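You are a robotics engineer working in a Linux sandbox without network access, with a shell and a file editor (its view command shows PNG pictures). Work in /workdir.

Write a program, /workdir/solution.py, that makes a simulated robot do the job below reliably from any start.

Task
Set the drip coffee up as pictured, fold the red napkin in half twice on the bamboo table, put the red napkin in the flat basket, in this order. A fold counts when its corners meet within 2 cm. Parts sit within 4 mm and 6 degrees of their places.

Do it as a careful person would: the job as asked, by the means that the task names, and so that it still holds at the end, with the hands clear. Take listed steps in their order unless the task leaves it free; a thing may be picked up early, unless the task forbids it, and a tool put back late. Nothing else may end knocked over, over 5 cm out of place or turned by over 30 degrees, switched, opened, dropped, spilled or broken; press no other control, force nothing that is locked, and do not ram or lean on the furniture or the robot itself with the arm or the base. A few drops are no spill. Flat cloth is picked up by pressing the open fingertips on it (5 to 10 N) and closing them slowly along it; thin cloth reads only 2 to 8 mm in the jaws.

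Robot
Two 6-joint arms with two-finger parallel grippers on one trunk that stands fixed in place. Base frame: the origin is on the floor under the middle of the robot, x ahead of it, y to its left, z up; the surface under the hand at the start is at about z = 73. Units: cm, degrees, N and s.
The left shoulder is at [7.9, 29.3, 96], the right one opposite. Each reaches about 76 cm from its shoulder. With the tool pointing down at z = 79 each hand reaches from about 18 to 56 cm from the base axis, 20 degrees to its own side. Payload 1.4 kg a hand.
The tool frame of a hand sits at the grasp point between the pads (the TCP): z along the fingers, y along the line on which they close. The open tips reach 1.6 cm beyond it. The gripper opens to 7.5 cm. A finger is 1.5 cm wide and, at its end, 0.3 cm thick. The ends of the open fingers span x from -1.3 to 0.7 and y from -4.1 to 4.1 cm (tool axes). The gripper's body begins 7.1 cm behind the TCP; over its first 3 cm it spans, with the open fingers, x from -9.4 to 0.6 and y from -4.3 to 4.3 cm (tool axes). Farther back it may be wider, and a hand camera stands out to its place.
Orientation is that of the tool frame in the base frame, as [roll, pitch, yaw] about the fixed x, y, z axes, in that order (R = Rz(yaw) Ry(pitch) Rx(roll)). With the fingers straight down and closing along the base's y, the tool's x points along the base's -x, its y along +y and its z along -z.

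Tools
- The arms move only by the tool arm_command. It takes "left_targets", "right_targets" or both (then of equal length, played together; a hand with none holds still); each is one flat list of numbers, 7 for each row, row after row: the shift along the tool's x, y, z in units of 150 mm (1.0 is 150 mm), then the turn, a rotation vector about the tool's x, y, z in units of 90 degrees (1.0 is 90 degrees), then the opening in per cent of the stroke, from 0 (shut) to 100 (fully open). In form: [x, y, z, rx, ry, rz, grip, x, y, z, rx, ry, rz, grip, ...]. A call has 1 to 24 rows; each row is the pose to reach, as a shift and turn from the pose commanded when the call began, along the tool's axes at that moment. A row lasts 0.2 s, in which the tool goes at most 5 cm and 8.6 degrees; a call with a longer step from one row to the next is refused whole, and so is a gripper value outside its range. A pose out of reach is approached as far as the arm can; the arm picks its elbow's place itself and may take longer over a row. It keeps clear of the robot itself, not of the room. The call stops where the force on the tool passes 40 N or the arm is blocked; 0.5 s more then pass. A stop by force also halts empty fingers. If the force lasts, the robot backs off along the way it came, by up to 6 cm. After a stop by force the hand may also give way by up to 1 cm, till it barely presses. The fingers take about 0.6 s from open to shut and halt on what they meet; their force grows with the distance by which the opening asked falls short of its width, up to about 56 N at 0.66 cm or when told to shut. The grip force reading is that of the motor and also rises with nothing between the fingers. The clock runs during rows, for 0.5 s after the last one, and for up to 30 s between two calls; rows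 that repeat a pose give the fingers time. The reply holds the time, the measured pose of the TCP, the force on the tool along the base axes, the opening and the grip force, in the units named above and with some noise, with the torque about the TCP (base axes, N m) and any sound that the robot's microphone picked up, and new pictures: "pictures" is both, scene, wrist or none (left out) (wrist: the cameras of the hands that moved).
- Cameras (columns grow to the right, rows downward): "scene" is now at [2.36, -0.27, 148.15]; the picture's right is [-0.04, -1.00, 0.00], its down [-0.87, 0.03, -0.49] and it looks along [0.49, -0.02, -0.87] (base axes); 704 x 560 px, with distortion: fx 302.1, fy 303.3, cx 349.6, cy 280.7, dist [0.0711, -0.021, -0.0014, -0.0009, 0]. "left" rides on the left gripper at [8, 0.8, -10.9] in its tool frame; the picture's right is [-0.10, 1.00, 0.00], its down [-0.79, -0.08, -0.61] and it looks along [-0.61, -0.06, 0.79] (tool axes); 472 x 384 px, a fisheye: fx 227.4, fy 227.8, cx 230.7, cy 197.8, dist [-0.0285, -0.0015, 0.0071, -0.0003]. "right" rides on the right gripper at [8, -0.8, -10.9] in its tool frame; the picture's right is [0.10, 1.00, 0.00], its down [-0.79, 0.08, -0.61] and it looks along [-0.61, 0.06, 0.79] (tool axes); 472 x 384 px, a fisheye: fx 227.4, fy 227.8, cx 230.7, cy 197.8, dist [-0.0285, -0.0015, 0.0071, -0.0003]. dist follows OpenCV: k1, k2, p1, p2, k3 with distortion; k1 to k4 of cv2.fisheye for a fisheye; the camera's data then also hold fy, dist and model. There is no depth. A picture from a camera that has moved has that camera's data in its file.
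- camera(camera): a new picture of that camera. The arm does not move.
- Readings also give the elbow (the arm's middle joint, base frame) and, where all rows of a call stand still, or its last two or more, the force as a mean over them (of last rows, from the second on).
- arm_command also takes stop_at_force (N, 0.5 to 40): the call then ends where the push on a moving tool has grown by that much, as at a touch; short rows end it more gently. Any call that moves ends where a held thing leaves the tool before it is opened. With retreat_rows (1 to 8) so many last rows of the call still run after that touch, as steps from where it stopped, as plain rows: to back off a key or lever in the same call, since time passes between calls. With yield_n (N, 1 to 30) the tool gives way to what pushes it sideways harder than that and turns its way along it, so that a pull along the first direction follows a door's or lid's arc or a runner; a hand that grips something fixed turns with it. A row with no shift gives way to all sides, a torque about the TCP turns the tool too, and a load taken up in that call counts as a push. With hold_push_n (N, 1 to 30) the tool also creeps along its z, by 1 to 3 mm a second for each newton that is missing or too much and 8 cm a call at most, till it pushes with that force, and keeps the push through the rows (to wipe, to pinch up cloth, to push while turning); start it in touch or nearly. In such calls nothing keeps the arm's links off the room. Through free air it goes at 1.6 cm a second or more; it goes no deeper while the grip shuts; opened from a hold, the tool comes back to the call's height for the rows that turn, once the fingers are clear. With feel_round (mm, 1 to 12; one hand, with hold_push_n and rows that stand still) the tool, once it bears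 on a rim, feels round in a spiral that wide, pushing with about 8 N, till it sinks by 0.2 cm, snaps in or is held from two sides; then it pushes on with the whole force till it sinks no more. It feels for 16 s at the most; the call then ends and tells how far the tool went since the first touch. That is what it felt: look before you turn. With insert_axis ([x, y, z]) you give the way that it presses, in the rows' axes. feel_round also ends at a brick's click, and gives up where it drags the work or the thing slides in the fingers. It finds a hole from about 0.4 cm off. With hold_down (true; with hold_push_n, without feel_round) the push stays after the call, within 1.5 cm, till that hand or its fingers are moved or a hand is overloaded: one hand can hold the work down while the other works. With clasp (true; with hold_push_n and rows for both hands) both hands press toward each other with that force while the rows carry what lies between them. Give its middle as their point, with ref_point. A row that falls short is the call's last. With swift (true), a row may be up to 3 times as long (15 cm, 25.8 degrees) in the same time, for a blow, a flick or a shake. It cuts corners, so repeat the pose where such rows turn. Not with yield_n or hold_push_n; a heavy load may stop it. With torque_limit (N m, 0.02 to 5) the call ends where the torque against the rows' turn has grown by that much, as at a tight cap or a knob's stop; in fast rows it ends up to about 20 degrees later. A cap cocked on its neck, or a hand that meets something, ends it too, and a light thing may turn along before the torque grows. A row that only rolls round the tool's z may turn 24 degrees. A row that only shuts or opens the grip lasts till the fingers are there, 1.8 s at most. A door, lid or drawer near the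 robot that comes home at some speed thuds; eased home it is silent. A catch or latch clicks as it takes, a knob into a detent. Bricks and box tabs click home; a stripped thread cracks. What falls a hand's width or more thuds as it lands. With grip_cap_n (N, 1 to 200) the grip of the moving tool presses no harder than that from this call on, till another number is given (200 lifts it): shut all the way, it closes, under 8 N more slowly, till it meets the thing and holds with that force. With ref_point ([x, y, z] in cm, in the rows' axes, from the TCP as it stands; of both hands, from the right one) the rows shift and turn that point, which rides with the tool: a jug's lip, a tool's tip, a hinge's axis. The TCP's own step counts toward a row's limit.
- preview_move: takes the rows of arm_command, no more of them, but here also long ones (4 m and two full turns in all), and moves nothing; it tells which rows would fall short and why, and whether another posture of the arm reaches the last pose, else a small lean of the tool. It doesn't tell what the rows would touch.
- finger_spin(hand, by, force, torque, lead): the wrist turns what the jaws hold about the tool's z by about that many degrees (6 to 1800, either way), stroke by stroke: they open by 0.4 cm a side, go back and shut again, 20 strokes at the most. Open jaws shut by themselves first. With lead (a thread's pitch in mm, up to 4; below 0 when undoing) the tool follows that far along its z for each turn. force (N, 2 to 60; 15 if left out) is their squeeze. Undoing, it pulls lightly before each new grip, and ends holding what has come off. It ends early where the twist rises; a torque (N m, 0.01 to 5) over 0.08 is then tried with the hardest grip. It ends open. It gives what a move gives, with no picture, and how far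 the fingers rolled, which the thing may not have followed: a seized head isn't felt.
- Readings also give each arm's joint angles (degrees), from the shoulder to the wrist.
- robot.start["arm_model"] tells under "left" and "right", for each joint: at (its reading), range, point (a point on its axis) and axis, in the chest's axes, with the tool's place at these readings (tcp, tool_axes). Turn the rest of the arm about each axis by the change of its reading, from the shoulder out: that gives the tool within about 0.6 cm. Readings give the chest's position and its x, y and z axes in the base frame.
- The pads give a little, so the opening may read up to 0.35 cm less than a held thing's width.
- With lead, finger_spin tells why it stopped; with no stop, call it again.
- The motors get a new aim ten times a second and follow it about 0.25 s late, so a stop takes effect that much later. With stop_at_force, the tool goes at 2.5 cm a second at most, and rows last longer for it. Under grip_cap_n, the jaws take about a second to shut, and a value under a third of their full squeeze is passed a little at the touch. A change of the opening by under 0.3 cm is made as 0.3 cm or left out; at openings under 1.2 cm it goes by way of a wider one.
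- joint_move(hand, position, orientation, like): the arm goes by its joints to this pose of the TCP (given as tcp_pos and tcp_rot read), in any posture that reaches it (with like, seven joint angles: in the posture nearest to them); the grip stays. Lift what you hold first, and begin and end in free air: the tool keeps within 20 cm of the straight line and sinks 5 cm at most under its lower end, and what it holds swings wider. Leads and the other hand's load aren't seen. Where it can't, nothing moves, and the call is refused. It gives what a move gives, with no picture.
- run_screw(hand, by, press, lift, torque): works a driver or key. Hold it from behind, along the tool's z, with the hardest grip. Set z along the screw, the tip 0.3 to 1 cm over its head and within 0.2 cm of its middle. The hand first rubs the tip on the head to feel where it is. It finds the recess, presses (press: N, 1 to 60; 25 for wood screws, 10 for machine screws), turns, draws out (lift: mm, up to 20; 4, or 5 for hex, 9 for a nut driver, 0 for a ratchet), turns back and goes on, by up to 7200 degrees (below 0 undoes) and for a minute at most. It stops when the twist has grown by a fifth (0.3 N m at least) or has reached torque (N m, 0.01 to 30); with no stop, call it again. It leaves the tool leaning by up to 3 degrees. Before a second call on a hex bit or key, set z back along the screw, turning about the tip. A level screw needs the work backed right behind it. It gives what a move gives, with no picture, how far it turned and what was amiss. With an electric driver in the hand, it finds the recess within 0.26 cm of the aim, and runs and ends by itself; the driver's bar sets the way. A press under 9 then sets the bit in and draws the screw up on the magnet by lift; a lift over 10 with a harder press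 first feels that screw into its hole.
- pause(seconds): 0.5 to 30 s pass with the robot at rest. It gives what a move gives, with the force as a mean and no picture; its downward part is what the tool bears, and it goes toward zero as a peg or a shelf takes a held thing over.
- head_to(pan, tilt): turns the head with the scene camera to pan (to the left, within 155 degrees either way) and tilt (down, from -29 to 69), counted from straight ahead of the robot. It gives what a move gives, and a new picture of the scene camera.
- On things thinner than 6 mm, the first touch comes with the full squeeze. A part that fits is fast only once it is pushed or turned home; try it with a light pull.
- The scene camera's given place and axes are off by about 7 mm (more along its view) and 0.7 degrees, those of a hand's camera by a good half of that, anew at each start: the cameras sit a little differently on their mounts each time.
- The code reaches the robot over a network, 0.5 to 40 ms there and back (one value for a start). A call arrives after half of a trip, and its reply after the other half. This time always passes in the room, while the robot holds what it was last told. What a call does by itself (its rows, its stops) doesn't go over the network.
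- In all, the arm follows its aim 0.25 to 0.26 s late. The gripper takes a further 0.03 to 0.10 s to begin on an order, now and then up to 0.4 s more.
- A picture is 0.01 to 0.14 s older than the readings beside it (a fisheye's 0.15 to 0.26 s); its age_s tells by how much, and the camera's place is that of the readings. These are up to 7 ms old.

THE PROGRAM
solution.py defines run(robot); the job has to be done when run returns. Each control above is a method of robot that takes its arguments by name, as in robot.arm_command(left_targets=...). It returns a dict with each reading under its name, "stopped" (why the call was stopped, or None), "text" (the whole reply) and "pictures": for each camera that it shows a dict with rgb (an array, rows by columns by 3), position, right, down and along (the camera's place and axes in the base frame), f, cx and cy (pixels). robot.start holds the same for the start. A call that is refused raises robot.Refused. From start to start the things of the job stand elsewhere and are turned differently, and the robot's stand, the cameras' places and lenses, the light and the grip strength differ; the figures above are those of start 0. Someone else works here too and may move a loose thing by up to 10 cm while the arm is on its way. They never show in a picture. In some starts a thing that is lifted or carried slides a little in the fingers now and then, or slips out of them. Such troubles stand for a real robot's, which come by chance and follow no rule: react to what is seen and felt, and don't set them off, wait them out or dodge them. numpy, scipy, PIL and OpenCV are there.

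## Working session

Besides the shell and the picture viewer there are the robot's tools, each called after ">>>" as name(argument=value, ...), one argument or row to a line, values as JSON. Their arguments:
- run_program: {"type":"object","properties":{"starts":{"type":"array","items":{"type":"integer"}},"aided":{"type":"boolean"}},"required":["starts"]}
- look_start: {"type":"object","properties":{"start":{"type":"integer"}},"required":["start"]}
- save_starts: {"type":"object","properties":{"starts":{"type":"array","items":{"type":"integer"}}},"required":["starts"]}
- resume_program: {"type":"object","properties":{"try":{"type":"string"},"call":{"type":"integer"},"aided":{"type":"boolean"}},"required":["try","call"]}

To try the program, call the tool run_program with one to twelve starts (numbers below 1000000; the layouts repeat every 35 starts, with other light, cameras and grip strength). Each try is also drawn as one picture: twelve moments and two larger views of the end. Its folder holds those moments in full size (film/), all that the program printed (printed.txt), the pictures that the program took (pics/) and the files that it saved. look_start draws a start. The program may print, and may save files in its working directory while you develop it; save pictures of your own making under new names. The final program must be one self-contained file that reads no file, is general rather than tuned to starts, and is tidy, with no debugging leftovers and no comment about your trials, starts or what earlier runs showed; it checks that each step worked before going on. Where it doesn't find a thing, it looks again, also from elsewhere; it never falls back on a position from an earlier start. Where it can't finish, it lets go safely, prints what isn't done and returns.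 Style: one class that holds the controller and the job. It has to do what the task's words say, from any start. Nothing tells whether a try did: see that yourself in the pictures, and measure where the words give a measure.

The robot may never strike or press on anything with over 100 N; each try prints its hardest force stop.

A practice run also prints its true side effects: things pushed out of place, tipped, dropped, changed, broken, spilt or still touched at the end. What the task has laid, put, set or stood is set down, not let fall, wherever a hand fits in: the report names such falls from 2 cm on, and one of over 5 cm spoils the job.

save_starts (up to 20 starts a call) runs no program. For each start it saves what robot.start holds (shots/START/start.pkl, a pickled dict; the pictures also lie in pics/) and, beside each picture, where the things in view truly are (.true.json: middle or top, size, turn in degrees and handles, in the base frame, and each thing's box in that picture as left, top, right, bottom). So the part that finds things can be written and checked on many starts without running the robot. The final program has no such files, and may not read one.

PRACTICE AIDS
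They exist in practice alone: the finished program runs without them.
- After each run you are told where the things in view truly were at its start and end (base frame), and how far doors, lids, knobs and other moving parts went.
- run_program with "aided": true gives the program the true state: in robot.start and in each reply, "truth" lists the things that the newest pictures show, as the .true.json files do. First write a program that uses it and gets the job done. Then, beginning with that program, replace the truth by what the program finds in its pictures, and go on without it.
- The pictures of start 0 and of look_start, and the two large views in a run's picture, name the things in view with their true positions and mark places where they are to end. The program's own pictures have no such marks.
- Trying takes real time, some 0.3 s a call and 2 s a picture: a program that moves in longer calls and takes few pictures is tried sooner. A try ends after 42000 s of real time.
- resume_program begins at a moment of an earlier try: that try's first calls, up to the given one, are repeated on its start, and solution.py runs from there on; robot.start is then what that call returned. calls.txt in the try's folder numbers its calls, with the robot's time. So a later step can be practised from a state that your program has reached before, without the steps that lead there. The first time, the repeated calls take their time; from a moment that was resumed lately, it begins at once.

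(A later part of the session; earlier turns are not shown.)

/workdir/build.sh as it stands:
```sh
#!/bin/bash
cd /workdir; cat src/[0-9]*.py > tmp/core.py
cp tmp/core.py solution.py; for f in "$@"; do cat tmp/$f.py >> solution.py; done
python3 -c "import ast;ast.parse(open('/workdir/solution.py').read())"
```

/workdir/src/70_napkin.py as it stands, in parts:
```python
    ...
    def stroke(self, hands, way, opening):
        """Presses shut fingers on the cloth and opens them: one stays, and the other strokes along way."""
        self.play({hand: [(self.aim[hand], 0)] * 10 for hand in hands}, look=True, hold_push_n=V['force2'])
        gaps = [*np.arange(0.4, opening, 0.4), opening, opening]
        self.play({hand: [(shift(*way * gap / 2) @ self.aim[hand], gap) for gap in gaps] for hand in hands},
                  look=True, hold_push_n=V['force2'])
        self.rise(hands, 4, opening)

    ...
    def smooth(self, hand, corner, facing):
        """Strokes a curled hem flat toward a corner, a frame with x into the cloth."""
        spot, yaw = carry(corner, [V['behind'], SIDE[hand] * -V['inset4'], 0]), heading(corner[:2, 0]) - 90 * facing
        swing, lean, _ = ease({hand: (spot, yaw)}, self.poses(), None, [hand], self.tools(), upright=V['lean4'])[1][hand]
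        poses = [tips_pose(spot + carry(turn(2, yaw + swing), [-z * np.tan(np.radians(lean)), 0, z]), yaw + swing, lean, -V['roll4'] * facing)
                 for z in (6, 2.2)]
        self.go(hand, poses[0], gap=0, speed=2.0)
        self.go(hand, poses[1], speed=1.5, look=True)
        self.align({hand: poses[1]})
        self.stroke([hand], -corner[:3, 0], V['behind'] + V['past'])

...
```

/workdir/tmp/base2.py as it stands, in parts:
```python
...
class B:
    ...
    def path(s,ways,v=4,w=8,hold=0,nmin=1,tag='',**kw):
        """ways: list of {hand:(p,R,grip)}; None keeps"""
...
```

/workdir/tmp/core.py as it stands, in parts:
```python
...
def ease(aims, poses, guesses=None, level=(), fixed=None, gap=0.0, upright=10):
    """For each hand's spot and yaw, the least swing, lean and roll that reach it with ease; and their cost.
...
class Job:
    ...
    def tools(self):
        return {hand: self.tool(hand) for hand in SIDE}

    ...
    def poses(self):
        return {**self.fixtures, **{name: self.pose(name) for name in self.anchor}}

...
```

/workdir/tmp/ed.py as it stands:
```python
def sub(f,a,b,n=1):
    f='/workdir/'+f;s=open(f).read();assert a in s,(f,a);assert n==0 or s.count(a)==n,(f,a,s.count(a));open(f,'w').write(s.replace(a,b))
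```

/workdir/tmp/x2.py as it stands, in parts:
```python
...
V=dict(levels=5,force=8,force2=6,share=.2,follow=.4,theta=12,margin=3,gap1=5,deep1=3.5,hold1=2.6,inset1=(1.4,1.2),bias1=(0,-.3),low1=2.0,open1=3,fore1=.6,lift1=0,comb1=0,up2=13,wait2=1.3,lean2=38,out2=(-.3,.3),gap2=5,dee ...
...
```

```bash
cd /workdir && cat src/50_class.py src/60_coffee.py
```

```text
# ---------------------------------------------------------------- the controller and the job

# The filter's blocks of six numbers, each with its mean and standard deviation at the start. A joint's
# error is an offset, a sag under its load, a lag behind its last motion, and a play that any move renews.
ARM_ERRORS = {'offset': ([0] * 6, [1.5, 1.5, 1.5, 2, 2, 3]),
              'sag': ([0, 0.03, 0.1, 0.8, 0.8, 0], [0, 0.12, 0.25, 0.7, 0.7, 0.2]),
              'lag': ([0.12, 0.03, 0.03, 0, 0.05, 0.05], [0.06, 0.05, 0.06, 0.06, 0.07, 0.05]),
              'play': ([0] * 6, [0.07, 0.08, 0.1, 0.2, 0.25, 0.15]),
              'mount': ([0] * 6, [0.25, 0.25, 0.45, 0.4, 0.4, 0.4])}
BLOCKS = {'scene': ([0] * 6, [0.7, 0.7, 1.0, 0.7, 0.7, 0.7]), 'glance': ([0] * 6, [0.08] * 6),
          **{(hand, kind): prior for hand in SIDE for kind, prior in ARM_ERRORS.items()},
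          **{name: ([0] * 6, [0] * 6) for name in (*RINGS, 'napkin')}}
SLOT = {key: slice(6 * i, 6 * i + 6) for i, key in enumerate(BLOCKS)}
# The share of a thing's edges that a picture has to show for it to count as seen.
SEEN = {'server': 0.6, 'phin': 0.5, 'lid': 0.55, 'tea': 0.5, 'press': 0.5, 'pot': 0.45, 'tumbler': 0.4,
        'basket': 0.45, 'napkin': 0.55}
# The score that a search's find has to reach.
FOUND = {'server': 0.5, 'phin': 0.35, 'lid': 0.45, 'tea': 0.18, 'press': 0.38, 'pot': 0.25, 'tumbler': 0.24, 'basket': 0.38}


class Job:
    """A step that can't be done raises RuntimeError; the job then lets go, looks again and tries anew."""

    def __init__(self, robot):
        self.robot, self.reading = robot, robot.start
        self.x = np.concatenate([mean for mean, _ in BLOCKS.values()]).astype(float)
        self.spread = np.diag(np.concatenate([sigma for _, sigma in BLOCKS.values()]) ** 2)
        self.anchor, self.holder, self.fixtures, self.missed = {}, {}, {'table': shift(z=TABLE)}, set()
        self.aim = {hand: self.read(hand) for hand in SIDE}
        self.gap = {hand: self.reading[hand + '_finger_gap'] for hand in SIDE}
        self.q = {hand: joints(hand, self.read(hand)) for hand in SIDE}
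        self.loads = {hand: joint_loads(hand, self.q[hand]) for hand in SIDE}
        self.sense = {hand: np.zeros(6) for hand in SIDE}
        self.mount = {hand: invert(self.read(hand)) @ camera_pose(robot.start['pictures'][hand]) for hand in SIDE}
        self.pictures, self.seen, self.placed, self.adrift = {}, set(), [], set()

    # ------------------------------------------------------------ the belief

    def read(self, hand):
        roll, pitch, yaw = self.reading[hand + '_tcp_rot']
        return shift(*self.reading[hand + '_tcp_pos']) @ turn(2, yaw) @ turn(1, pitch) @ turn(0, roll)

    def joint_errors(self, hand, x, loads):
        offset, sag, lag, play = (x[SLOT[hand, kind]] for kind in ('offset', 'sag', 'lag', 'play'))
        return offset + sag * loads - lag * self.sense[hand] + play

    def tool(self, hand, x=None):
        """Where the hand truly is."""
        x = self.x if x is None else x
        return links(hand, self.q[hand] + self.joint_errors(hand, x, self.loads[hand]))[-1]

    def tools(self):
        return {hand: self.tool(hand) for hand in SIDE}

    def reading_for(self, hand, pose):
        """What the hand reads when it truly is at pose."""
        q = joints(hand, pose)
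        return links(hand, q - self.joint_errors(hand, self.x, joint_loads(hand, q)))[-1]

    def eye(self, camera, x=None):
        x = self.x if x is None else x
        if camera == 'scene':
            return self.pictures['scene']['pose'] @ twist(x[SLOT['scene']] + x[SLOT['glance']])
        return self.tool(camera, x) @ self.mount[camera] @ twist(x[SLOT[camera, 'mount']])

    def pose(self, name, x=None):
        x = self.x if x is None else x
        local = self.anchor[name] @ twist(x[SLOT[name]])
        return self.tool(self.holder[name], x) @ local if self.holder.get(name) else local

    def poses(self):
        return {**self.fixtures, **{name: self.pose(name) for name in self.anchor}}

    def columns(self, *owners):
        """The filter's entries that belong to these things, hands or cameras."""
        owners += ('glance',) * ('scene' in owners) + tuple(self.holder.get(owner) for owner in owners)
        return [i for key, slot in SLOT.items() if (key if isinstance(key, str) else key[0]) in owners
                for i in range(slot.start, slot.stop)]

    def learn(self, miss, *owners):
        """Updates the filter with the knowledge that miss(x) is a standard normal error."""
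        prior = self.x
        for _ in range(3):
            value, slope = derive(miss, self.x, self.columns(*owners))
            gain = np.linalg.solve(slope @ self.spread @ slope.T + np.eye(len(value)), slope @ self.spread).T
            before, self.x = self.x, prior - gain @ (value - slope @ (self.x - prior))
            if abs(self.x - before).max() < 0.3:
                break
        rest = np.eye(len(prior)) - gain @ slope
        self.spread = rest @ self.spread @ rest.T + gain @ gain.T

    def forget(self, key, kept, sigma):
        """Keeps only a share of what is known of a block, and adds new doubt."""
        slot, kept = SLOT[key], np.broadcast_to(kept, 6)
        self.x[slot] *= kept
        self.spread[slot] *= kept[:, None]
        self.spread[:, slot] *= kept
        self.spread[slot, slot] += np.diag(np.square(sigma))

    def put(self, name, pose, sigma):
        self.anchor[name], self.holder[name] = pose, None
        self.forget(name, 0, sigma)

    def loosen(self, name, slide, angle):
        """Allows for a thing's having moved: over its support, or between the pads."""
        if self.holder[name]:
            lever = invert(self.anchor[name]) @ shift(*PAD)
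            slope = derive(lambda v: untwist(lever @ twist(v) @ invert(lever)), np.zeros(6), range(6))[1]
            slope *= [slide, 0.005, slide, angle / 10, angle, angle / 10]
            self.spread[SLOT[name], SLOT[name]] += slope @ slope.T
        elif self.pose(name)[2, 3] > TABLE + 0.6:
            self.forget(name, 1, [slide / 2, slide / 2, slide / 2, angle, angle, 0])
        else:
            self.forget(name, 1, [slide, slide, 0, 0, 0, angle])

    def hand_over(self, name, holder):
        """Lets a thing ride with a hand from now on, or with none."""
        def local(x):
            return (invert(self.tool(holder, x)) if holder else np.eye(4)) @ self.pose(name, x)

        anchor, change = local(self.x), np.eye(len(self.x))
        change[SLOT[name]] = derive(lambda x: untwist(invert(anchor) @ local(x)), self.x, self.columns(name, holder))[1]
        self.spread = change @ self.spread @ change.T
        self.x[SLOT[name]] = 0
        self.anchor[name], self.holder[name] = anchor, holder

    def note(self, reply):
        self.reading = reply
        for hand in SIDE:
            q = joints(hand, self.read(hand))
            moved, self.q[hand] = q - self.q[hand], q
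            if abs(moved).max() > 0.12:
                self.loads[hand] = joint_loads(hand, q)
                self.sense[hand] = np.clip(self.sense[hand] + moved / 0.2, -1, 1)
                kept = np.exp(-abs(moved) / 1.0 - 0.1)
                self.forget((hand, 'play'), kept, np.sqrt(1 - kept ** 2) * ARM_ERRORS['play'][1])
                self.forget((hand, 'offset'), 1, np.full(6, 0.015 * np.sqrt(abs(moved).max())))
                for name in (name for name, holder in self.holder.items() if holder == hand):
                    self.loosen(name, 0.02 + 0.003 * abs(moved).max(), 0.2 + 0.03 * abs(moved).max())

    # ------------------------------------------------------------ looking

    def develop(self, camera, picture):
        picture = self.pictures[camera] = dict(picture, planes=colour_planes(picture['rgb']))
        if camera == 'scene':
            picture.update(pose=camera_pose(picture), clear=np.ones(picture['planes'].shape[:2], np.float32))
            self.forget('glance', 0, BLOCKS['glance'][1])
        else:
            tool = invert(self.eye(camera)) @ self.tool(camera)
            picture['clear'] = hand_mask(picture, tool, self.reading[camera + '_finger_gap'])
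        picture['tint'] = table_tint(picture)
        return picture

    def register(self, picture, relative, edges_at, enough, *owners):
        """Fits edges whose pose in the camera's frame is relative(x), and learns from them if enough are found."""
        guess = relative(self.x)
        slope = derive(lambda x: untwist(invert(guess) @ relative(x)), self.x, self.columns(*owners))[1]
        pose, share, evidence = fit_edges(picture, guess, slope @ self.spread @ slope.T, edges_at)
        if share >= enough:
            self.learn(lambda x: evidence[0] @ untwist(invert(pose) @ relative(x)) - evidence[1], *owners)
        return share >= enough

    def see_fingers(self, hand, picture):
        """Learns from the fingers' outline how the camera sits on the hand."""
        picture = dict(picture, planes=colour_planes(picture['rgb']), clear=np.ones(picture['rgb'].shape[:2], 'f4'))
        edges = finger_edges(self.reading[hand + '_finger_gap'])
        return self.register(picture, lambda x: invert(self.mount[hand] @ twist(x[SLOT[hand, 'mount']])),
                             lambda _: edges, 0.6, hand)

    def see(self, camera, name):
        """Looks for a thing in a camera's last picture: True if seen, False if it isn't there, None if unsure."""
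        picture, eye, poses = self.pictures[camera], self.eye(camera), self.poses()

        def edges_at(pose):
            edges = unhidden_edges(name, {**poses, name: eye @ pose}, eye[:3, 3])
            if len(edges) == 0:
                return edges
            return edges[sample(picture['clear'], project(picture, carry(pose, edges[:, :3]))) > 0.9]

        def relative(x):
            return invert(self.eye(camera, x)) @ self.pose(name, x)

        guess = relative(self.x)
        shown, whole = len(edges_at(guess)), len(thing_edges(name, invert(guess)[:3, 3]))
        if shown < max(10, 0.3 * whole):
            return None
        if self.register(picture, relative, edges_at, SEEN[name], camera, name):
            return True
        if name in self.placed or shown < 0.6 * whole and not self.holder[name]:
            return None
        spread = self.spread.copy()
        self.loosen(name, 0.8, 6)
        if self.register(picture, relative, edges_at, SEEN[name] + 0.1, camera, name):
            return True
        self.spread = spread
        return False

    def observe(self, camera, picture):
        """Updates the belief from a picture, and returns the things that it showed."""
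        self.develop(camera, picture)
        results = {name: self.see(camera, name) for name in SEEN if name in self.anchor}
        self.seen = {name for name, result in results.items() if result}
        self.missed = self.missed - self.seen | {name for name, result in results.items() if result is False}
        return self.seen

    def survey(self):
        """Parks the hands and finds with the scene camera what is not where it was thought to be."""
        for pan, tilt, aside in ((-6, 58, 0), (-14, 62, 5), (4, 54, 8)):
            for hand in sorted(SIDE, key=lambda hand: self.read(hand)[0, 3]):
                self.park(hand, aside)
            self.note(self.robot.head_to(pan=pan, tilt=tilt))
            seen = self.observe('scene', self.reading['pictures']['scene'])
            lost = [name for name in FOUND if name not in seen and name not in self.placed and not self.holder.get(name)]
            for name in list(lost):
                others = {other: self.pose(other) for other in self.anchor if other not in lost}
                for score, pose in find_on_table(self.pictures['scene'], self.eye('scene'), name):
                    middle = np.append(carry(pose, [0, 0, 0.6]), 1.0)
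                    if score > FOUND[name] and all(distance(middle, *other) > 0 for other in others.items()):
                        self.put(name, pose, [1, 1, 0.02, 0.1, 0.1, 3])
                        self.see('scene', name)
                        self.missed.discard(name)
                        lost.remove(name)
                        break
            if not lost:
                return
        raise RuntimeError('not found: ' + ', '.join(lost))

    # ------------------------------------------------------------ moving

    def play(self, rows, look=False, **options):
        """Sends rows of (commanded pose, opening in cm) for one or both hands; tells whether all of them ran."""
        count = len(next(iter(rows.values())))
        for first in range(0, count, 24):
            targets = {}
            for hand, line in rows.items():
                back = invert(self.aim[hand])
                targets[hand + '_targets'] = [
                    float(value) for pose, gap in line[first:first + 24]
                    for value in (*untwist(back @ pose) / np.repeat([15, 90], 3), np.clip(100 * gap / STROKE, 0, 100))]
            last = first + 24 >= count
            self.note(self.robot.arm_command(pictures='wrist' if look and last else 'none', **targets, **options))
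            cut = self.reading['stopped'] or 'out of reach' in self.reading['text']
            for hand, line in rows.items():
                self.aim[hand], self.gap[hand] = line[first:first + 24][-1]
                if cut or 'hold_push_n' in options:
                    self.aim[hand] = self.read(hand)
                    self.adrift.add(hand)
            for name, holder in self.holder.items():
                if holder and self.gap[holder] == 0 and not self.holds(holder, name):
                    self.hand_over(name, None)
                    self.put(name, shift(*self.pose(name)[:2, 3], TABLE), [2, 2, 0.02, 0.1, 0.1, 3])
                    self.missed.add(name)
                    raise RuntimeError(f'the {name} slipped out of the fingers')
            if cut:
                return False
        for hand in rows if look else []:
            self.observe(hand, self.reading['pictures'][hand])
        return True

    def settle(self, hand):
        """Makes the commanded pose known again after a call that left it unknown. For free air only."""
        if hand in self.adrift:
            self.aim[hand] = self.read(hand)
            with contextlib.suppress(self.robot.Refused):
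                self.note(self.robot.joint_move(hand=hand, position=self.reading[hand + '_tcp_pos'],
                                                orientation=self.reading[hand + '_tcp_rot'],
                                                like=self.reading[hand + '_joint angles']))
                self.adrift.discard(hand)

    def glide(self, ways, gap=None, speed=3.0, look=False, rest=0, **options):
        """Moves hands together through commanded poses, easing into and out of each."""
        rows = {hand: [] for hand in ways}
        for leg in range(len(next(iter(ways.values())))):
            ends = {hand: ([self.aim[hand]] + way)[leg:leg + 2] for hand, way in ways.items()}
            if all(abs(a - b).max() < 1e-3 for a, b in ends.values()):
                continue
            cruise = max(steps_between(a, b, speed, 2.7 * speed) for a, b in ends.values())
            pace = np.minimum(1, (np.minimum(np.arange(cruise + 2), np.arange(cruise + 2)[::-1]) + 1) / 3)
            pace = pace if cruise > 1 else np.ones(1)
            for hand, (a, b) in ends.items():
                rows[hand] += [blend(a, b, share) for share in np.cumsum(pace) / pace.sum()]
        for hand, line in rows.items():
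            line += [ways[hand][-1]] * max(rest, 2 * look, len(line) == 0)
        return self.play({hand: [(pose, self.gap[hand] if gap is None else gap) for pose in line]
                          for hand, line in rows.items()}, look, **options)

    def go(self, hand, *poses, **options):
        """Moves a hand through true poses."""
        return self.glide({hand: [self.reading_for(hand, pose) for pose in poses]}, **options)

    def nudge(self, hand, pose, wiggle=0.0, **options):
        """Corrects a hand by what it lacks of a true pose nearby, so that friction is made up for.

        The command never lies more than a light push under the hand. A wiggle circles round it on the way.
        """
        wanted = self.reading_for(hand, pose)
        lead = untwist(invert(wanted) @ self.aim[hand] @ invert(self.tool(hand)) @ pose)
        lead *= np.repeat([min(1, 1.0 / (norm(lead[:3]) + 1e-9)), min(1, 1.0 / (norm(lead[3:]) + 1e-9))], 3)
        aim = wanted @ twist(lead)
        aim[2, 3] = max(aim[2, 3], self.read(hand)[2, 3] - 1.1)
        if wiggle:
            phases = np.linspace(0, np.pi, 22)
            way = [shift(*wiggle * np.sin(a) ** 0.5 * turn(2, np.degrees(6 * a))[:2, 0]) @ aim for a in phases[:-1]]
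            return self.play({hand: [(pose, self.gap[hand]) for pose in way + [aim] * 3]}, **options)
        return self.glide({hand: [aim]}, **{'speed': 0.7, **options})

    def load(self, hand):
        for name, holder in self.holder.items():
            if holder == hand:
                return name, invert(self.tool(hand)) @ self.pose(name)
        return None

    def travel(self, hand, goal, spared=(), **options):
        """Takes a hand to a true pose, over whatever stands between."""
        gap = max(self.reading[hand + '_finger_gap'], options.get('gap') or 0)
        way, _ = plan_route(hand, self.tools(), goal, gap, self.poses(), spared, self.load(hand))
        if hand in self.adrift or options.get('gap', STROKE) < gap - 0.1:
            self.go(hand, way.pop(0))
            self.settle(hand)
        if not self.go(hand, *way, **options):
            raise RuntimeError('the arm did not get to where it was sent')

    def park(self, hand, aside=0):
        """Takes a hand out of the scene camera's way; what it holds stays upright."""
        goal = tool_pose([22 - aside / 2, -(41 + aside) * SIDE[hand], 100], -20 * SIDE[hand])
        if self.load(hand):
            lean = np.degrees(np.arccos(-self.tool(hand)[2, 2]))
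            goal = tool_pose([28, -(50 + aside) * SIDE[hand], 93], -40 * SIDE[hand], lean)
        if norm((self.tool(hand) - goal)[:3, 3]) > 3.5:
            self.travel(hand, goal)

    def fingers(self, hand, gap, rows=3, **options):
        line = [(self.aim[hand], value) for value in np.linspace(self.reading[hand + '_finger_gap'], gap, rows + 1)[1:]]
        return self.play({hand: line + line[-1:] * 2}, **options)

    # ------------------------------------------------------------ the coffee

    def off_seat(self, name):
        """A part's distance from its place, level and in height, and its tilt."""
        miss = invert(seat(name, self.poses())) @ self.pose(name)
        return norm(miss[:2, 3]), miss[2, 3], np.degrees(np.arccos(min(miss[2, 2], 1)))

    def between_pads(self, hand, name, x):
        held = invert(self.tool(hand, x)) @ self.pose(name, x)
        return np.array([carry(held, [0, 0, GRIPS[name][1] + 1])[1] / 0.06, held[1, 2] / np.radians(0.7)])

    def holds(self, hand, name):
        return abs(self.reading[hand + '_finger_gap'] - GRIPS[name][0]) < 0.7

    def withdraw(self, hand, rise, **options):
        """Draws a hand back from a thing: upward, and along the fingers where they lean."""
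        start = self.tool(hand)
        back = -start[:3, 2] * [1, 1, 0]
        self.go(hand, shift(*(back * rise * 0.7)) @ shift(z=rise) @ start, speed=1.5, **options)

    def take(self, name, hand, yaw, lean):
        """Grips a part and lifts it a little."""
        def grip(rise=0.0):
            return shift(z=rise) @ grip_pose(name, self.pose(name)[:3, 3], yaw, lean)

        self.park('left' if hand == 'right' else 'right')
        above = HEIGHTS[name] - GRIPS[name][1] + 3
        planned = self.pose(name)[:3, 3]
        self.travel(hand, grip(above), gap=opening(name), look=True)
        if name in self.missed or norm(self.pose(name)[:3, 3] - planned) > 1.5:
            raise RuntimeError(f'the {name} has been moved')
        self.go(hand, grip(above), grip(0.3), speed=1.5, look=True)
        for _ in range(5):
            if name not in self.missed and (abs(grip() - self.tool(hand))[:3, 3] < [0.2, 0.2, 0.3]).all():
                break
            self.nudge(hand, grip(), look=True)
        if name in self.missed or norm((grip() - self.tool(hand))[:3, 3]) > 0.7:
            raise RuntimeError(f'the {name} is not between the fingers')
        self.fingers(hand, GRIPS[name][0] + 0.5, 2, grip_cap_n=GRIP_FORCE)
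        self.fingers(hand, 0, 1, grip_cap_n=GRIP_FORCE)
        if not self.holds(hand, name):
            raise RuntimeError(f'the fingers missed the {name}')
        self.forget(name, 1, [0.15, 0.15, 0.03, 1.5, 1.5, 0])
        self.learn(lambda x: self.between_pads(hand, name, x), hand, name)
        self.hand_over(name, hand)
        self.go(hand, shift(z=2) @ self.tool(hand), speed=1.0, look=True)

    def holding_at(self, hand, foot, yaw):
        """The hand's pose that has the held part upright at foot."""
        back = invert(self.load(hand)[1])
        return shift(*foot) @ turn(2, yaw + 90 - heading(back[:2, 1])) @ back

    def let_go(self, name, hand, rest):
        """Opens the fingers on a part that should come to rest at the given pose, and looks at it."""
        self.fingers(hand, GRIPS[name][0] + 0.5, 3)
        self.put(name, rest, [0.12, 0.12, 0.1, 1.5, 1.5, 0])
        self.fingers(hand, min(GRIPS[name][0] + 1.3, STROKE), 2, look=True)
        self.withdraw(hand, HEIGHTS[name] - GRIPS[name][1] + 2, look=True)

    def set_down(self, name, hand, yaw):
        """Brings the held part over its place, lowers it in and lets go."""
        depth = STACKING[name][2]

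        def over(rise):
            return self.holding_at(hand, seat(name, self.poses())[:3, 3] + [0, 0, rise], yaw)

        def step(rise, wiggle=0.0):
            for support in supports(name):
                self.loosen(support, 0.02 + wiggle / 5, 0.15)
            self.nudge(hand, over(rise), wiggle, look=True)
            return self.off_seat(name)[:2]

        self.travel(hand, over(depth + 2), supports(name), speed=2.0, look=True)
        if 'server' in self.missed:
            self.survey()
            self.travel(hand, over(depth + 2), supports(name), speed=2.0, look=True)
        level, height, _ = self.off_seat(name)
        for attempt in range(4):
            for _ in range(7):
                if level < 0.1 and height < depth + 1.0:
                    break
                level, height = step(max(depth + 0.6, height - 0.7))
            stalls = 0
            while height > (0.5 if name == 'press' else 0.15) and stalls < (1 if height < 0.3 else 4):
                before = height
                level, height = step(max(height - 0.9, -0.2), 0.17 * max(stalls - 1 + attempt, 0) * (stalls > 0))
                stalls += height > before - 0.12
            if height < max(0.35, depth / 4):
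                break
            level, height = step(depth + 1.2)
        else:
            raise RuntimeError(f'the {name} does not go into its place')
        self.let_go(name, hand, seat(name, self.poses()))

    def put_back(self, hand):
        """Stands a held part on a free spot of the table."""
        name = self.load(hand)[0]
        yaw, foot = heading(-self.tool(hand)[:2, 0]), self.origin
        self.travel(hand, self.holding_at(hand, foot + [0, 0, 1.5], yaw), speed=2.0, look=True)
        for _ in range(5):
            if self.pose(name)[2, 3] > foot[2] + 0.15:
                self.nudge(hand, self.holding_at(hand, foot, yaw), look=True)
        self.let_go(name, hand, shift(*self.pose(name)[:2, 3], foot[2]))

    def place(self, name):
        merit, hand, lean, yaw_up, yaw_down = plan_part(name, self.poses())
        if merit < 0:
            raise RuntimeError(f'there is no room to handle the {name}')
        self.origin = self.pose(name)[:3, 3]
        self.take(name, hand, yaw_up, lean)
        self.set_down(name, hand, yaw_down)
        level, height, tilt = self.off_seat(name)
        if level > 0.3 or abs(height) > 0.35 or tilt > 4 or name in self.missed:
            raise RuntimeError(f'the {name} does not sit in its place')
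        self.placed.append(name)
```

```bash
cd /workdir && cat src/35_search.py src/40_plan.py tmp/mock.py tmp/sm.py; cat tmp/lay.py | head -30
```

```text
def table_tint(picture):
    planes = picture['planes'][picture['clear'] > 0]
    wood = planes[(planes[:, 0] > 0.8) & (planes[:, 1] < -0.15) & (planes[:, 1] > -0.5)]
    return np.median(wood, axis=0) * [0, 1, 1] if len(wood) > 500 else np.array([0, -0.33, 0.12])


def likeness(picture, pose, name, offsets):
    """How well a thing's colours match, from 0 to 1, for each of many offsets in the camera's frame."""
    angles = np.arange(6) * np.pi / 3
    spots = np.array([[r * np.cos(a), r * np.sin(a), *rest] for r, *rest in COLOURS[name] for a in angles])
    seen = sample(picture['planes'], project(picture, carry(pose, spots[:, :3]) + offsets[:, None]))
    miss = (seen - picture['tint'] - spots[:, 3:]) / [0.17, 0.13 if name == 'tea' else 0.06, 0.04]
    return np.exp(-(miss ** 2).sum(-1) / 4).mean(1)


def search_table(picture, camera, name):
    """Likely poses of a thing that stands anywhere on the table, the best match first."""
    step = 0.4 if name in BODIES else 0.8
    yaws = {'server': range(0, 180, 9), 'basket': range(0, 90, 9)}.get(name, [0])
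    tile = np.array(list(itertools.product(np.arange(-6, 6, step), np.arange(-6, 6, step), [0])))
    seen, finds = invert(camera), []
    for x, y in itertools.product(range(24, 80, 12), range(-60, 42, 12)):
        colour = likeness(picture, seen @ shift(x, y, TABLE), name, tile @ seen[:3, :3].T)
        grid, colour = tile[colour > 0.2], colour[colour > 0.2]
        for yaw in yaws if len(grid) else []:
            pose = shift(x, y, TABLE) @ turn(2, yaw)
            edges = unhidden_edges(name, {name: pose}, camera[:3, 3])
            edges = edges if name in BODIES else edges[edges[:, 9] == STEP]
            score = colour * match(picture, seen @ pose, edges, grid @ seen[:3, :3].T, 3.5 * step)
            for _ in range(2):
                best = np.argmax(score)
                finds.append((score[best], shift(*grid[best]) @ pose))
                score[norm(grid - grid[best], axis=1) < 3] = -1
    poses = []
    for score, pose in sorted(finds, key=lambda find: -find[0])[:200]:
        if score > 0.05 and all(norm(pose[:3, 3] - other[:3, 3]) > 2.5 for other in poses):
            poses.append(pose)
    return poses[:4] + [pose @ turn(2, 180) for pose in poses[:4] if name == 'server']


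def find_on_table(picture, camera, name):
    """The search's poses, fitted and scored, the best first."""
    def edges_at(pose):
        return unhidden_edges(name, {name: camera @ pose}, camera[:3, 3])

    finds, none = [], np.zeros((1, 3))
    for pose in search_table(picture, camera, name):
        pose = fit_edges(picture, invert(camera) @ pose, np.diag([0.4, 0.4, 0.05, 0.3, 0.3, 4]) ** 2, edges_at)[0]
        score = match(picture, pose, edges_at(pose), none) * likeness(picture, pose, name, none)
        finds.append((score[0], camera @ pose))
    return sorted(finds, key=lambda find: -find[0])


# The spots of the table at which pictures are read for cloth and for the table's edge.
PITCH = 0.2
GRID = np.dstack(np.meshgrid(np.arange(12, 85, PITCH), np.arange(-68, 58, PITCH), TABLE + 0.2, indexing='ij'))


def from_above(picture, camera):
    """The picture's planes at the grid's spots, with colours beyond the table's, and where they can be seen."""
    pixels = project(picture, carry(invert(camera), GRID))
    return sample(picture['planes'], pixels) - picture['tint'], sample(picture['clear'], pixels) > 0.9


def cloth_spots(picture, camera):
    """The spots that the largest patch of red and white check covers."""
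    planes, clear = from_above(picture, camera)
    light, blue, red = np.moveaxis(planes, 2, 0)
    pink = (blue + 0.7 * red > 0.135) & (light + 1.5 * red > 0.35) & clear
    check = cv2.blur((pink & (red > 0.08)).astype(np.float32), (11, 11)) > 0.2
    mask = pink & (cv2.dilate(check.astype(np.uint8), np.ones((13, 13), np.uint8)) > 0)
    count, labels = cv2.connectedComponents(mask.astype(np.uint8))
    return GRID[labels == 1 + np.argmax(np.bincount(labels[mask] - 1, minlength=1))] if count > 1 else GRID[:0, 0]


def cloth_corners(spots):
    """The corners of a patch, counter-clockwise from the near left, and its frame."""
    (x, y), _, angle = cv2.minAreaRect(spots[:, :2].astype(np.float32))
    frame = shift(x, y, TABLE) @ turn(2, (angle + 45) % 90 - 45)
    return spots[np.argmax(carry(invert(frame), spots)[:, :2] @ np.sign(CORNERS[:, :2]).T, axis=0)], frame


def table_edge(picture, camera, y):
    """How far ahead the table begins near y."""
    light = np.median(from_above(picture, camera)[0][:, abs(GRID[0, :, 1] - y) < 22, 0], axis=1)[:150]
    return GRID[3 + np.argmax((light[6:] - light[:-6]) * light[6:] ** 2), 0, 0]


# ---------------------------------------------------------------- room to move

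# The coffee in the card's order: each part's support, its height on it, and how deep it dips in.
STACKING = {'tumbler': ('server', BOARD, 0.7), 'phin': ('tumbler', 7.25, 0.55), 'press': ('phin', 1.95, 4.15),
            'lid': ('phin', 5.4, 0.7), 'pot': ('server', BOARD, 0.7), 'tea': ('server', BOARD, 0.7)}
# How each part is held: its width in the jaws and the height of the fingertips on it.
GRIPS = {'tumbler': (5.5, 5.2), 'phin': (5.4, 3.5), 'press': (1.2, 2.7), 'lid': (1.45, 1.8),
         'pot': (4.1, 2.3), 'tea': (4.6, 2.3)}
PAD = np.array([-0.35, 0, 0.9])
GRIP_FORCE = 35
# Flat things as rounded boxes: corner radius, bottom, top and half the straight lengths.
SLABS = {'server': [(2.07, 0, RING_TOP, 6.4, 4.7)], 'basket': [(1.5, 0, 2.4, 8.5, 8.5)],
         'napkin': [(0.1, 0, 0.1, 15, 15)], 'card': [(0.1, 0, 31, 5, 28)], 'table': [(0.1, -30, 0, 200, 200)]}
CARD = shift(8.3) @ turn(1, 28) @ shift(5)  # it leans back, close behind the server
HAND_BALLS = np.array([[x, y, -8.6, 1.3] for x in (-0.6, -4.4, -8.2) for y in (-3.9, 0, 3.9)]
                      + [[-4.4, 0, z, 3.3] for z in (-12, -17, -22)]
                      + [[8.7, 0.8, -12.2, 2.3], [8.7, -0.8, -12.2, 2.3], [5, 0, -13, 1.3], [2, 0, -13, 1.3]])
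FINGER_BALLS = np.array([[0.7 - r - share * (2 - 2 * r + 0.86 * (TIP - z)), r, z, r] for share in (0, 0.5, 1)
                         for z, r in ((1.4, 0.2), (0, 0.3), (-1.5, 0.45), (-3, 0.75), (-4.5, 1.1), (-6, 1.3))])


def opening(name):
    return min(GRIPS[name][0] + 2.2, STROKE)


def seat(name, poses):
    support, height, _ = STACKING[name]
    return poses[support] @ shift(*SEATS.get(name, (0, 0))[:2], height)


def supports(name):
    return {STACKING[name][0]} | supports(STACKING[name][0]) if name in STACKING else set()


def grip_pose(name, foot, yaw, lean):
    """The tool's pose for holding a part that stands upright at foot."""
    pose = tool_pose([0, 0, 0], yaw, lean)
    axis, lowest = carry(pose, PAD), carry(pose, [0.5, 0, TIP])
    return shift(*(foot - [axis[0], axis[1], lowest[2] - GRIPS[name][1]])) @ pose


def distance(balls, name, pose):
    """The least distance of balls (x, y, z, radius in the last axis) from a thing."""
    points = carry(invert(pose), balls[..., :3])
    least = np.inf
    for radius, bottom, top, *straight in BODIES.get(name) or SLABS[name]:
        out = norm(np.maximum(abs(points[..., :2]) - (straight or 0), 0), axis=-1) - radius
        up = np.maximum(points[..., 2] - top, bottom - points[..., 2])
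        gap = np.hypot(np.maximum(out, 0), np.maximum(up, 0)) + np.minimum(np.maximum(out, up), 0)
        least = min(least, (gap - balls[..., 3]).min())
    return least


def clearance(tools, gap, poses, spared=(), load=None):
    """The least distance of the hand from the things, over the given tool poses.

    load is a held part's name and pose in the tool. It and the fingers' ends may touch the spared things.
    """
    fingers = np.vstack([(FINGER_BALLS + [0, gap / 2, 0, 0]) * [1, side, 1, 1] for side in (1, -1)])
    ends, body = fingers[fingers[:, 2] > -2], np.vstack([fingers[fingers[:, 2] <= -2], HAND_BALLS])
    if load:
        rim = [[r * np.cos(a), r * np.sin(a), z] for r, bottom, top in BODIES[load[0]] for z in (bottom, top)
               for a in np.arange(10) * np.pi / 5]
        ends = np.vstack([ends, np.column_stack([carry(load[1], rim), np.zeros(len(rim))])])
    balls = np.vstack([body, ends])
    balls = np.array([np.column_stack([carry(tool, balls[:, :3]), balls[:, 3]]) for tool in tools])
    return min(distance(balls[:, :len(body)] if name in spared else balls, name, pose)
               for name, pose in poses.items() if not (load and name == load[0]))


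def outward(hand, point):
    """The level direction from a shoulder to a point."""
    way = np.array([point[0] - 6, point[1] + 30 * SIDE[hand], 0])
    return way / norm(way)


def best_yaw(hand, name, foot, lean, poses, spared, rise):
    """The merit and the yaw of the best way to come down on a part's place by rise."""
    options = [(-np.inf, 0.0)]
    for swing in range(-90, 91, 10):
        yaw = heading(outward(hand, foot)) + swing
        tools = [shift(z=z) @ grip_pose(name, foot, yaw, lean) for z in (0, rise / 2, rise)]
        slack = min(leeway(hand, tools[0]), leeway(hand, tools[2]))
        if slack > 2:
            room = clearance(tools, opening(name), poses, spared)
            merit = min(room, 1.2) * 2 + min(room, 3) * 0.3 + min(slack, 10) / 8 - abs(swing) / 150
            options.append((merit - 10 * (room < 0.4), yaw))
    return max(options)


def plan_part(name, poses, hands=SIDE):
    """The best merit, hand, lean, and yaws for taking and for setting a part; the merit is over 0 if it can be done."""
    others = {other: pose for other, pose in poses.items() if other != name}
    plans = []
    for hand, lean in itertools.product(hands, range(10, 57, 4)):
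        down, yaw_down = best_yaw(hand, name, seat(name, poses)[:3, 3], lean, others, supports(name),
                                  STACKING[name][2] + 1)
        if down > -5:
            up, yaw_up = best_yaw(hand, name, poses[name][:3, 3], lean, others, supports(name), 4)
            plans.append((min(up, down) + 0.2 * max(up, down) - lean / 50, hand, lean, yaw_up, yaw_down))
    return max(plans, default=(-np.inf, None, 0, 0, 0))


def plan_coffee(poses, names):
    """The merit of the worst step in setting up these parts."""
    poses, merits = dict(poses), []
    for name in names:
        merits.append(plan_part(name, poses)[0])
        poses[name] = seat(name, poses)
    return min(merits)


def steps_between(start, end, stride, angle):
    change = untwist(invert(start) @ end)
    return int(np.ceil(max(norm(change[:3]) / stride, norm(change[3:]) / angle, 1e-6)))


def plan_route(hand, hands, goal, gap, poses, spared=(), load=None):
    """Waypoints that rise, cross and come down, as low as the things allow; and their clearance."""
    def raised(pose, height, back):
        low, out = pose[2, 3], outward(hand, pose[:3, 3])
        pose = shift(*-back * out) @ shift(z=max(height - low, 0)) @ pose
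        for _ in range(20):
            q = joints(hand, pose)
            step = (float(body_room(hand, q) < 2.5) - (q[2] < 30)) * out - [0, 0, q[3] > 85 and pose[2, 3] > low + 1]
            if not step.any():
                break
            pose = shift(*step) @ pose
        return pose

    def apart(tools):
        return min(room_between({**hands, hand: tool}) for tool in tools)

    start = hands[hand]
    wanted = min(2.5, clearance([start, goal], gap, poses, spared, load) - 0.1)
    lowest, routes = max(start[2, 3], goal[2, 3]), []
    for height, (back, aside) in itertools.product(np.arange(lowest, max(lowest + 5, 103), 2), ((0, 0), (5, 0), (10, 0), (0, 10))):
        way = [start, raised(start, height, 0), raised(shift(y=-aside * SIDE[hand]) @ goal, height, back), goal]
        if back or aside:
            way.insert(3, raised(goal, min(height, goal[2, 3] + 4), 0))
        tools = [blend(a, b, share) for a, b in zip(way, way[1:])
                 for share in np.linspace(0, 1, steps_between(a, b, 1.5, 6) + 1)[1:]]
        over = [tool for tool in tools if min(norm((tool - end)[:2, 3]) for end in (start, goal)) > 1.5]
        room = min(clearance(tools, gap, poses, spared, load) - wanted,
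                   clearance(over, gap, poses, (), load) - min(wanted, 1.5) if over else 0)
        room += min(0, min(leeway(hand, tool) for tool in tools) - 0.5)
        room += min(0, apart(tools[::2]) - min(2.5, apart([start, goal]) - 0.2))
        routes.append((room, way[1:]))
        if room >= 0:
            break
    room, way = max(routes, key=lambda route: route[0])
    return way, room + wanted
# kinematic dry run of the napkin steps on layouts: worst joint leeway, hand-hand room, clearance
import sys,traceback
from plan2 import *
import core,re
src=open('/workdir/tmp/x2.py').read();V=eval(re.search(r'^V=(.*)$',src,re.M)[1]);core.V=V
def rpy(T):
    R=T[:3,:3];return [np.degrees(np.arctan2(R[2,1],R[2,2])),np.degrees(-np.arcsin(R[2,0])),np.degrees(np.arctan2(R[1,0],R[0,0]))]
class Fake:
    Refused=KeyError
    def __init__(s,P):
        s.P=P;s.T={h:tool_pose([22,-41*SIDE[h],100],-20*SIDE[h]) for h in SIDE};s.g={h:7.5 for h in SIDE};s.t=0;s.w={};s.start=s.rep();s.n=0
    def rep(s):
        r={'stopped':None,'text':'','clock':s.t,'pictures':{h:dict(position=[0,0,0],right=[1,0,0],down=[0,1,0],along=[0,0,1]) for h in (*SIDE,'scene')}}
        for h in SIDE: r.update({h+'_tcp_pos':s.T[h][:3,3],h+'_tcp_rot':rpy(s.T[h]),h+'_finger_gap':max(s.g[h],.2),h+'_joint angles':[0]*7,h+'_force':[0,0,0],h+'_moment':[0,0,0]})
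        return r
    def arm_command(s,left_targets=None,right_targets=None,**o):
        R={h:np.reshape(t,(-1,7)) for h,t in (('left',left_targets),('right',right_targets)) if t};T0=dict(s.T);s.n+=1
        w='>'.join(f.name for f in traceback.extract_stack() if f.name in Job.__dict__ and f.name not in('play','glide','go'))
        for i in range(len(next(iter(R.values())))):
            s.t+=.2
            for h,r in R.items():
                T=T0[h]@twist(r[i,:6]*np.repeat([15,90],3));d=untwist(invert(s.T[h])@T)
                if 'hold_push_n' not in o: assert norm(d[:3])<5 and norm(d[3:])<8.6,(w,d)
                if 'hold_push_n' in o: T=T@shift(z=max(carry(T,TIPS)[2]-73.1,0)/-T[2,2])
                s.T[h]=T;s.g[h]=r[i,6]*.075
                m=s.w.setdefault(w.split('>')[0],{})
                for k,v in ((h[0]+'lee',leeway(h,T)),(h[0]+'clr',clearance([T],s.g[h],s.P,('table','basket'))),('room',room_between(s.T))):
                    if v<m.get(k,(99,))[0]: m[k]=(v,w.split('>',1)[-1])
        return s.rep()
    def joint_move(s,**k): return s.rep()
    def head_to(s,**k): return s.rep()
class M(Job):
    def observe(s,*a): return set(FOUND)
    def spot_corner(s,h,f,*a): return np.zeros(3)
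    def lever(s,*a): return 0
    def find_napkin(s):
        F=strip_site(s.poses(),s.edge);s.last=F,0;s.k=getattr(s,'k',0)+1;B=carry(F,[7,15,0])[0]-max(V['far'],s.edge+18)
        C=carry(F,[[0,15,0],[0,-15,0],[15,-15,0],[15,15,0]] if s.k==1 else [[0,15-B,0],[0,-B,0],[15,-B,0],[15,15-B,0]])
        s.corners=cloth_corners(C)[0]
    def find_open_napkin(s): s.put('napkin',flat_frame(s.corners.mean(0),0),[0]*6);s.last=strip_site(s.poses(),s.edge),0
    def pressed(s,f,*a): s.note_=getattr(s,'note_','')+' '+str([s.tilts[h] for h in f])
def dry(k,steps=('first_fold','second_fold','stow')[:V['stop']],v=False):
    P,C,edge=world(k);f=Fake(P);j=M(f);j.x[:]=0;j.corners=C;j.edge=edge
    for n in FOUND: j.put(n,P[n],[0]*6)
    j.fixtures['card']=P['card'];out=''
    for st in steps:
        try: getattr(j,st)()
        except Exception: traceback.print_exc();break
        out+=' | '+st[:3]+' '+' '.join('%s %.1f %s'%(k,*x) for k,x in f.w[st].items() if x[0]<(2 if 'lee' in k else .3))
        if v: out+=' at %s'%j.last[0][:2,3]
    print(k,'t%.0f n%d'%(f.t,f.n),out,j.note_.replace('array',''),flush=True)
if __name__=='__main__':
    for a in sys.argv[1:]:
        if '=' in a: exec('V[%r]=%s'%tuple(a.split('=',1)))
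        else: dry(int(a),v=True)
# sm.py RUN : one line per start: corner errors after fold 1, fold 2 (open, end), carry. relative to bottom corner 3, in the strip's frame
from rp import *
for d in sorted(glob.glob('/workdir/runs/'+sys.argv[1]+'*')):
    L=load(d.split('/')[-1]);o=open(d+'/out.txt').read();k=d.split('start')[-1]
    out=[];seen=set();f=lambda v:'%.1f,%.1f,%.1f'%tuple(v)
    for e in L:
        t=e['state']['truth'].get('red napkin');w=e['where']
        if not t or t['lies_open']>.9: continue
        C=np.array(t['own_corners']);tag=None
        if 'survey' in w and 'recover' not in w: tag=w.split('>')[0][:3]
        elif w.startswith('second') and 'open' in w and len(sys.argv)>2: tag='opn'
        if not tag or tag in seen: continue
        seen.add(tag);dist=norm(C[:,None]-C,axis=2)
        if t['lies_open']>.4: out.append('%s#%d 0:%s 1:%s'%(tag,e['i'],f(C[0]-C[3]),f(C[1]-C[2])))
        else: out.append('%s#%d 0:%s 1:%s 2:%s MAX %.1f xy %.1f'%(tag,e['i'],*(f(c-C[3]) for c in C[:3]),dist.max(),norm(C[:,None,:2]-C[:,:2],axis=2).max()))
    print(k,' | '.join(out),o.split('\n')[-4][14:70] if 'Traceback' in o else '')
import json,glob,numpy as np
def T(s):
    d={}
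    for f in glob.glob('/workdir/shots/%d/pics/*scene.true.json'%s):
        j=json.load(open(f));j=j if isinstance(j,list) else j['things']
        for t in j: d[t['name']]=t
    return d
if __name__=='__main__':
  for s in range(35):
    d=T(s);C=np.array(d['red napkin']['own_corners']);sv=d.get('coffee server');b=d.get('flat basket');t=d.get('bamboo table',{'top':[36.5]})
    P=[d[n]['centre'] for n in ('small tumbler','phin cup','milk pot','small tea cup','phin lid','phin press') if n in d]
    print(s,'edge %.0f'%(t['top'][0]-36.5),'nap %.0f,%.0f y%.0f'%(*C.mean(0)[:2],np.degrees(np.arctan2(*(C[3]+C[2]-C[0]-C[1])[1::-1]))),'srv',sv and '%.0f,%.0f y%.0f'%(*sv['centre'][:2],sv['yaw']),'bsk',b and '%.0f,%.0f y%.0f'%(*b['centre'][:2],b['yaw']),'part ymax %.0f'%max(p[1] for p in P))
```

```bash
cd /workdir && cat tmp/ed.py; python3 - <<'E'
import sys; sys.path.insert(0,'tmp')
from ed import sub
sub('src/70_napkin.py',"""        swing, lean, _ = ease({hand: (spot, yaw)}, self.poses(), None, [hand], self.tools(), upright=V['lean4'])[1][hand]
""","""        opening = V['behind'] + V['past']
        swing, lean, _ = ease({hand: (spot - corner[:3, 0] * opening / 2, yaw)}, self.poses(), None, [hand], self.tools(), opening, V['lean4'])[1][hand]
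        self.tilts[hand] = np.array([swing, lean, 0])
""")
sub('src/70_napkin.py',"self.stroke([hand], -corner[:3, 0], V['behind'] + V['past'])","self.stroke([hand], -corner[:3, 0], opening)")
sub('tmp/x2.py','far=50','far=47')
E
./build.sh dbg vars x2 && cd tmp && (time python3 mock.py 0 1 3 6 9 12 > m1.txt & python3 mock.py 13 15 19 21 26 34 > m2.txt; wait; cat m1.txt m2.txt | cut -c1-330; python3 lay.py)
```

```text
def sub(f,a,b,n=1):
    f='/workdir/'+f;s=open(f).read();assert a in s,(f,a);assert n==0 or s.count(a)==n,(f,a,s.count(a));open(f,'w').write(s.replace(a,b))
0 t167 n81  | fir  at [42. 23.] | sec  at [42. 23.] | sto  at [42. 23.]  [([0., 7., 0.]), ([0., 7., 0.])] [([ 0., 13.,  0.])] [([ 0., 13.,  0.])] [([ 0., 13.,  0.])]
1 t163 n81  | fir  at [47.  8.] | sec  at [47.  8.] | sto  at [47.  8.]  [([0., 7., 0.]), ([-3., 13.,  0.])] [([ 0., 13.,  0.])] [([ 0., 13.,  0.])] [([ 0., 10.,  0.])]
3 t163 n81  | fir  at [47. 14.] | sec  at [47. 14.] | sto  at [47. 14.]  [([0., 7., 0.]), ([0., 7., 0.])] [([ 0., 13.,  0.])] [([ 0., 13.,  0.])] [([ 0., 10.,  0.])]
6 t163 n81  | fir rlee 1.8 open_toward at [42.  6.] | sec  at [42.  6.] | sto  at [42.  6.]  [([0., 7., 0.]), ([0., 7., 0.])] [([ 0., 13.,  0.])] [([ 0., 13.,  0.])] [([ 0., 10.,  0.])]
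9 t164 n81  | fir  at [52.  5.] | sec  at [52.  5.] | sto  at [52.  5.]  [([0., 7., 0.]), ([0., 7., 0.])] [([ 0., 13.,  0.])] [([ 0., 13.,  0.])] [([ 0., 10.,  0.])]
12 t162 n81  | fir  at [47. 11.] | sec  at [47. 11.] | sto  at [47. 11.]  [([0., 7., 0.]), ([0., 7., 0.])] [([ 0., 13.,  0.])] [([ 0., 13.,  0.])] [([ 0., 10.,  0.])]
13 t165 n81  | fir  at [47. 24.] | sec  at [47. 24.] | sto  at [47. 24.]  [([0., 7., 0.]), ([ 0., 10.,  0.])] [([ 0., 13.,  0.])] [([ 0., 13.,  0.])] [([ 0., 13.,  0.])]
15 t167 n81  | fir  at [47. 25.] | sec  at [47. 25.] | sto  at [47. 25.]  [([0., 7., 0.]), ([0., 7., 0.])] [([ 0., 13.,  0.])] [([ 0., 13.,  0.])] [([ 0., 16.,  0.])]
19 t164 n81  | fir  at [42. 14.] | sec  at [42. 14.] | sto  at [42. 14.]  [([0., 7., 0.]), ([-9., 13.,  0.])] [([ 0., 13.,  0.])] [([ 0., 13.,  0.])] [([ 0., 10.,  0.])]
21 t164 n81  | fir  at [47. 14.] | sec  at [47. 14.] | sto  at [47. 14.]  [([0., 7., 0.]), ([0., 7., 0.])] [([ 0., 13.,  0.])] [([ 0., 13.,  0.])] [([ 0., 10.,  0.])]
26 t163 n81  | fir  at [42. 11.] | sec  at [42. 11.] | sto  at [42. 11.]  [([-6.,  7.,  0.]), ([-9.,  7.,  0.])] [([ 0., 13.,  0.])] [([ 0., 13.,  0.])] [([ 0., 10.,  0.])]
34 t163 n81  | fir  at [47. 16.] | sec  at [47. 16.] | sto  at [47. 16.]  [([0., 7., 0.]), ([0., 7., 0.])] [([ 0., 13.,  0.])] [([ 0., 13.,  0.])] [([ 0., 10.,  0.])]
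0 edge 24 nap 46,20 y2 srv 55,-6 y-92 bsk 44,-31 y-91 part ymax 3
1 edge 28 nap 52,12 y5 srv 62,-20 y-80 bsk 48,-43 y-91 part ymax -7
2 edge 28 nap 46,22 y-4 srv 61,-5 y-93 bsk 45,-33 y-99 part ymax 2
3 edge 28 nap 50,18 y1 srv 62,-14 y-80 bsk 54,-38 y-92 part ymax -3
4 edge 28 nap 51,22 y-3 srv 67,-5 y-83 bsk 46,-33 y-85 part ymax 2
5 edge 34 nap 58,13 y-3 srv 70,-15 y-79 bsk 54,-43 y-90 part ymax -9
6 edge 24 nap 45,8 y-0 srv 56,-23 y-94 bsk 43,-47 y-85 part ymax -13
7 edge 18 nap 37,7 y-4 srv 52,-24 y-72 bsk 36,-48 y-91 part ymax -12
8 edge 18 nap 42,16 y3 srv 51,-16 y-81 bsk 38,-38 y-93 part ymax -4
9 edge 34 nap 53,7 y-6 srv 64,-24 y-90 bsk 54,-48 y-94 part ymax -13
10 edge 28 nap 48,23 y-2 srv 66,-6 y-104 bsk 46,-33 y-92 part ymax 2
11 edge 24 nap 42,23 y-3 srv 56,-7 y-81 bsk 42,-33 y-88 part ymax 2
12 edge 28 nap 48,12 y-2 srv 61,-18 y-85 bsk 46,-42 y-90 part ymax -10
13 edge 28 nap 50,26 y-2 srv 58,-5 y-87 bsk 50,-29 y-90 part ymax 7
14 edge 28 nap 51,18 y-3 srv 60,-14 y-90 bsk 51,-38 y-93 part ymax -4
15 edge 28 nap 48,21 y-0 srv 60,-4 y-93 bsk 55,-33 y-88 part ymax 2
16 edge 34 nap 55,8 y-5 srv 66,-25 y-95 bsk 54,-48 y-83 part ymax -13
17 edge 34 nap 55,11 y-2 srv 66,-22 y-89 bsk 51,-43 y-86 part ymax -10
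18 edge 34 nap 58,22 y2 srv 67,-10 y-75 bsk 52,-33 y-88 part ymax 1
19 edge 24 nap 46,17 y4 srv 62,-14 y-91 bsk 41,-37 y-90 part ymax -2
20 edge 24 nap 42,21 y-7 srv 54,-9 y-90 bsk 38,-33 y-91 part ymax 0
21 edge 28 nap 47,12 y1 srv 60,-15 y-89 bsk 48,-42 y-85 part ymax -9
22 edge 0 nap 58,22 y-7 srv 65,-8 y-95 bsk 54,-33 y-92 part ymax -0
23 edge 28 nap 48,7 y0 srv 64,-24 y3 bsk 51,-47 y-87 part ymax -14
24 edge 34 nap 56,11 y-9 srv 67,-19 y-71 bsk 58,-43 y-87 part ymax -7
25 edge 34 nap 57,18 y-2 srv 65,-11 y-93 bsk 52,-38 y-83 part ymax -4
26 edge 24 nap 41,12 y-2 srv 55,-18 y-89 bsk 44,-43 y-88 part ymax -8
27 edge 34 nap 55,11 y-2 srv 66,-21 y91 bsk 55,-42 y-88 part ymax -7
28 edge 28 nap 53,28 y-2 srv 62,-2 y81 bsk 60,-28 y-82 part ymax 7
29 edge 18 nap 37,13 y-0 srv 50,-18 y-91 bsk 39,-43 y-89 part ymax -7
30 edge 34 nap 55,17 y-2 srv 66,-15 y-85 bsk 53,-37 y-92 part ymax -1
31 edge 34 nap 56,12 y-7 srv 68,-16 y-89 bsk 52,-42 y-92 part ymax -9
32 edge 28 nap 47,18 y0 srv 63,-13 y-94 bsk 46,-37 y-90 part ymax -2
33 edge 24 nap 48,12 y-3 srv 61,-22 y-89 bsk 41,-43 y-85 part ymax -9
34 edge 28 nap 50,16 y-2 srv 60,-13 y-90 bsk 46,-38 y-94 part ymax -4
real	0m17.705s
user	0m17.498s
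sys	0m0.060s
```

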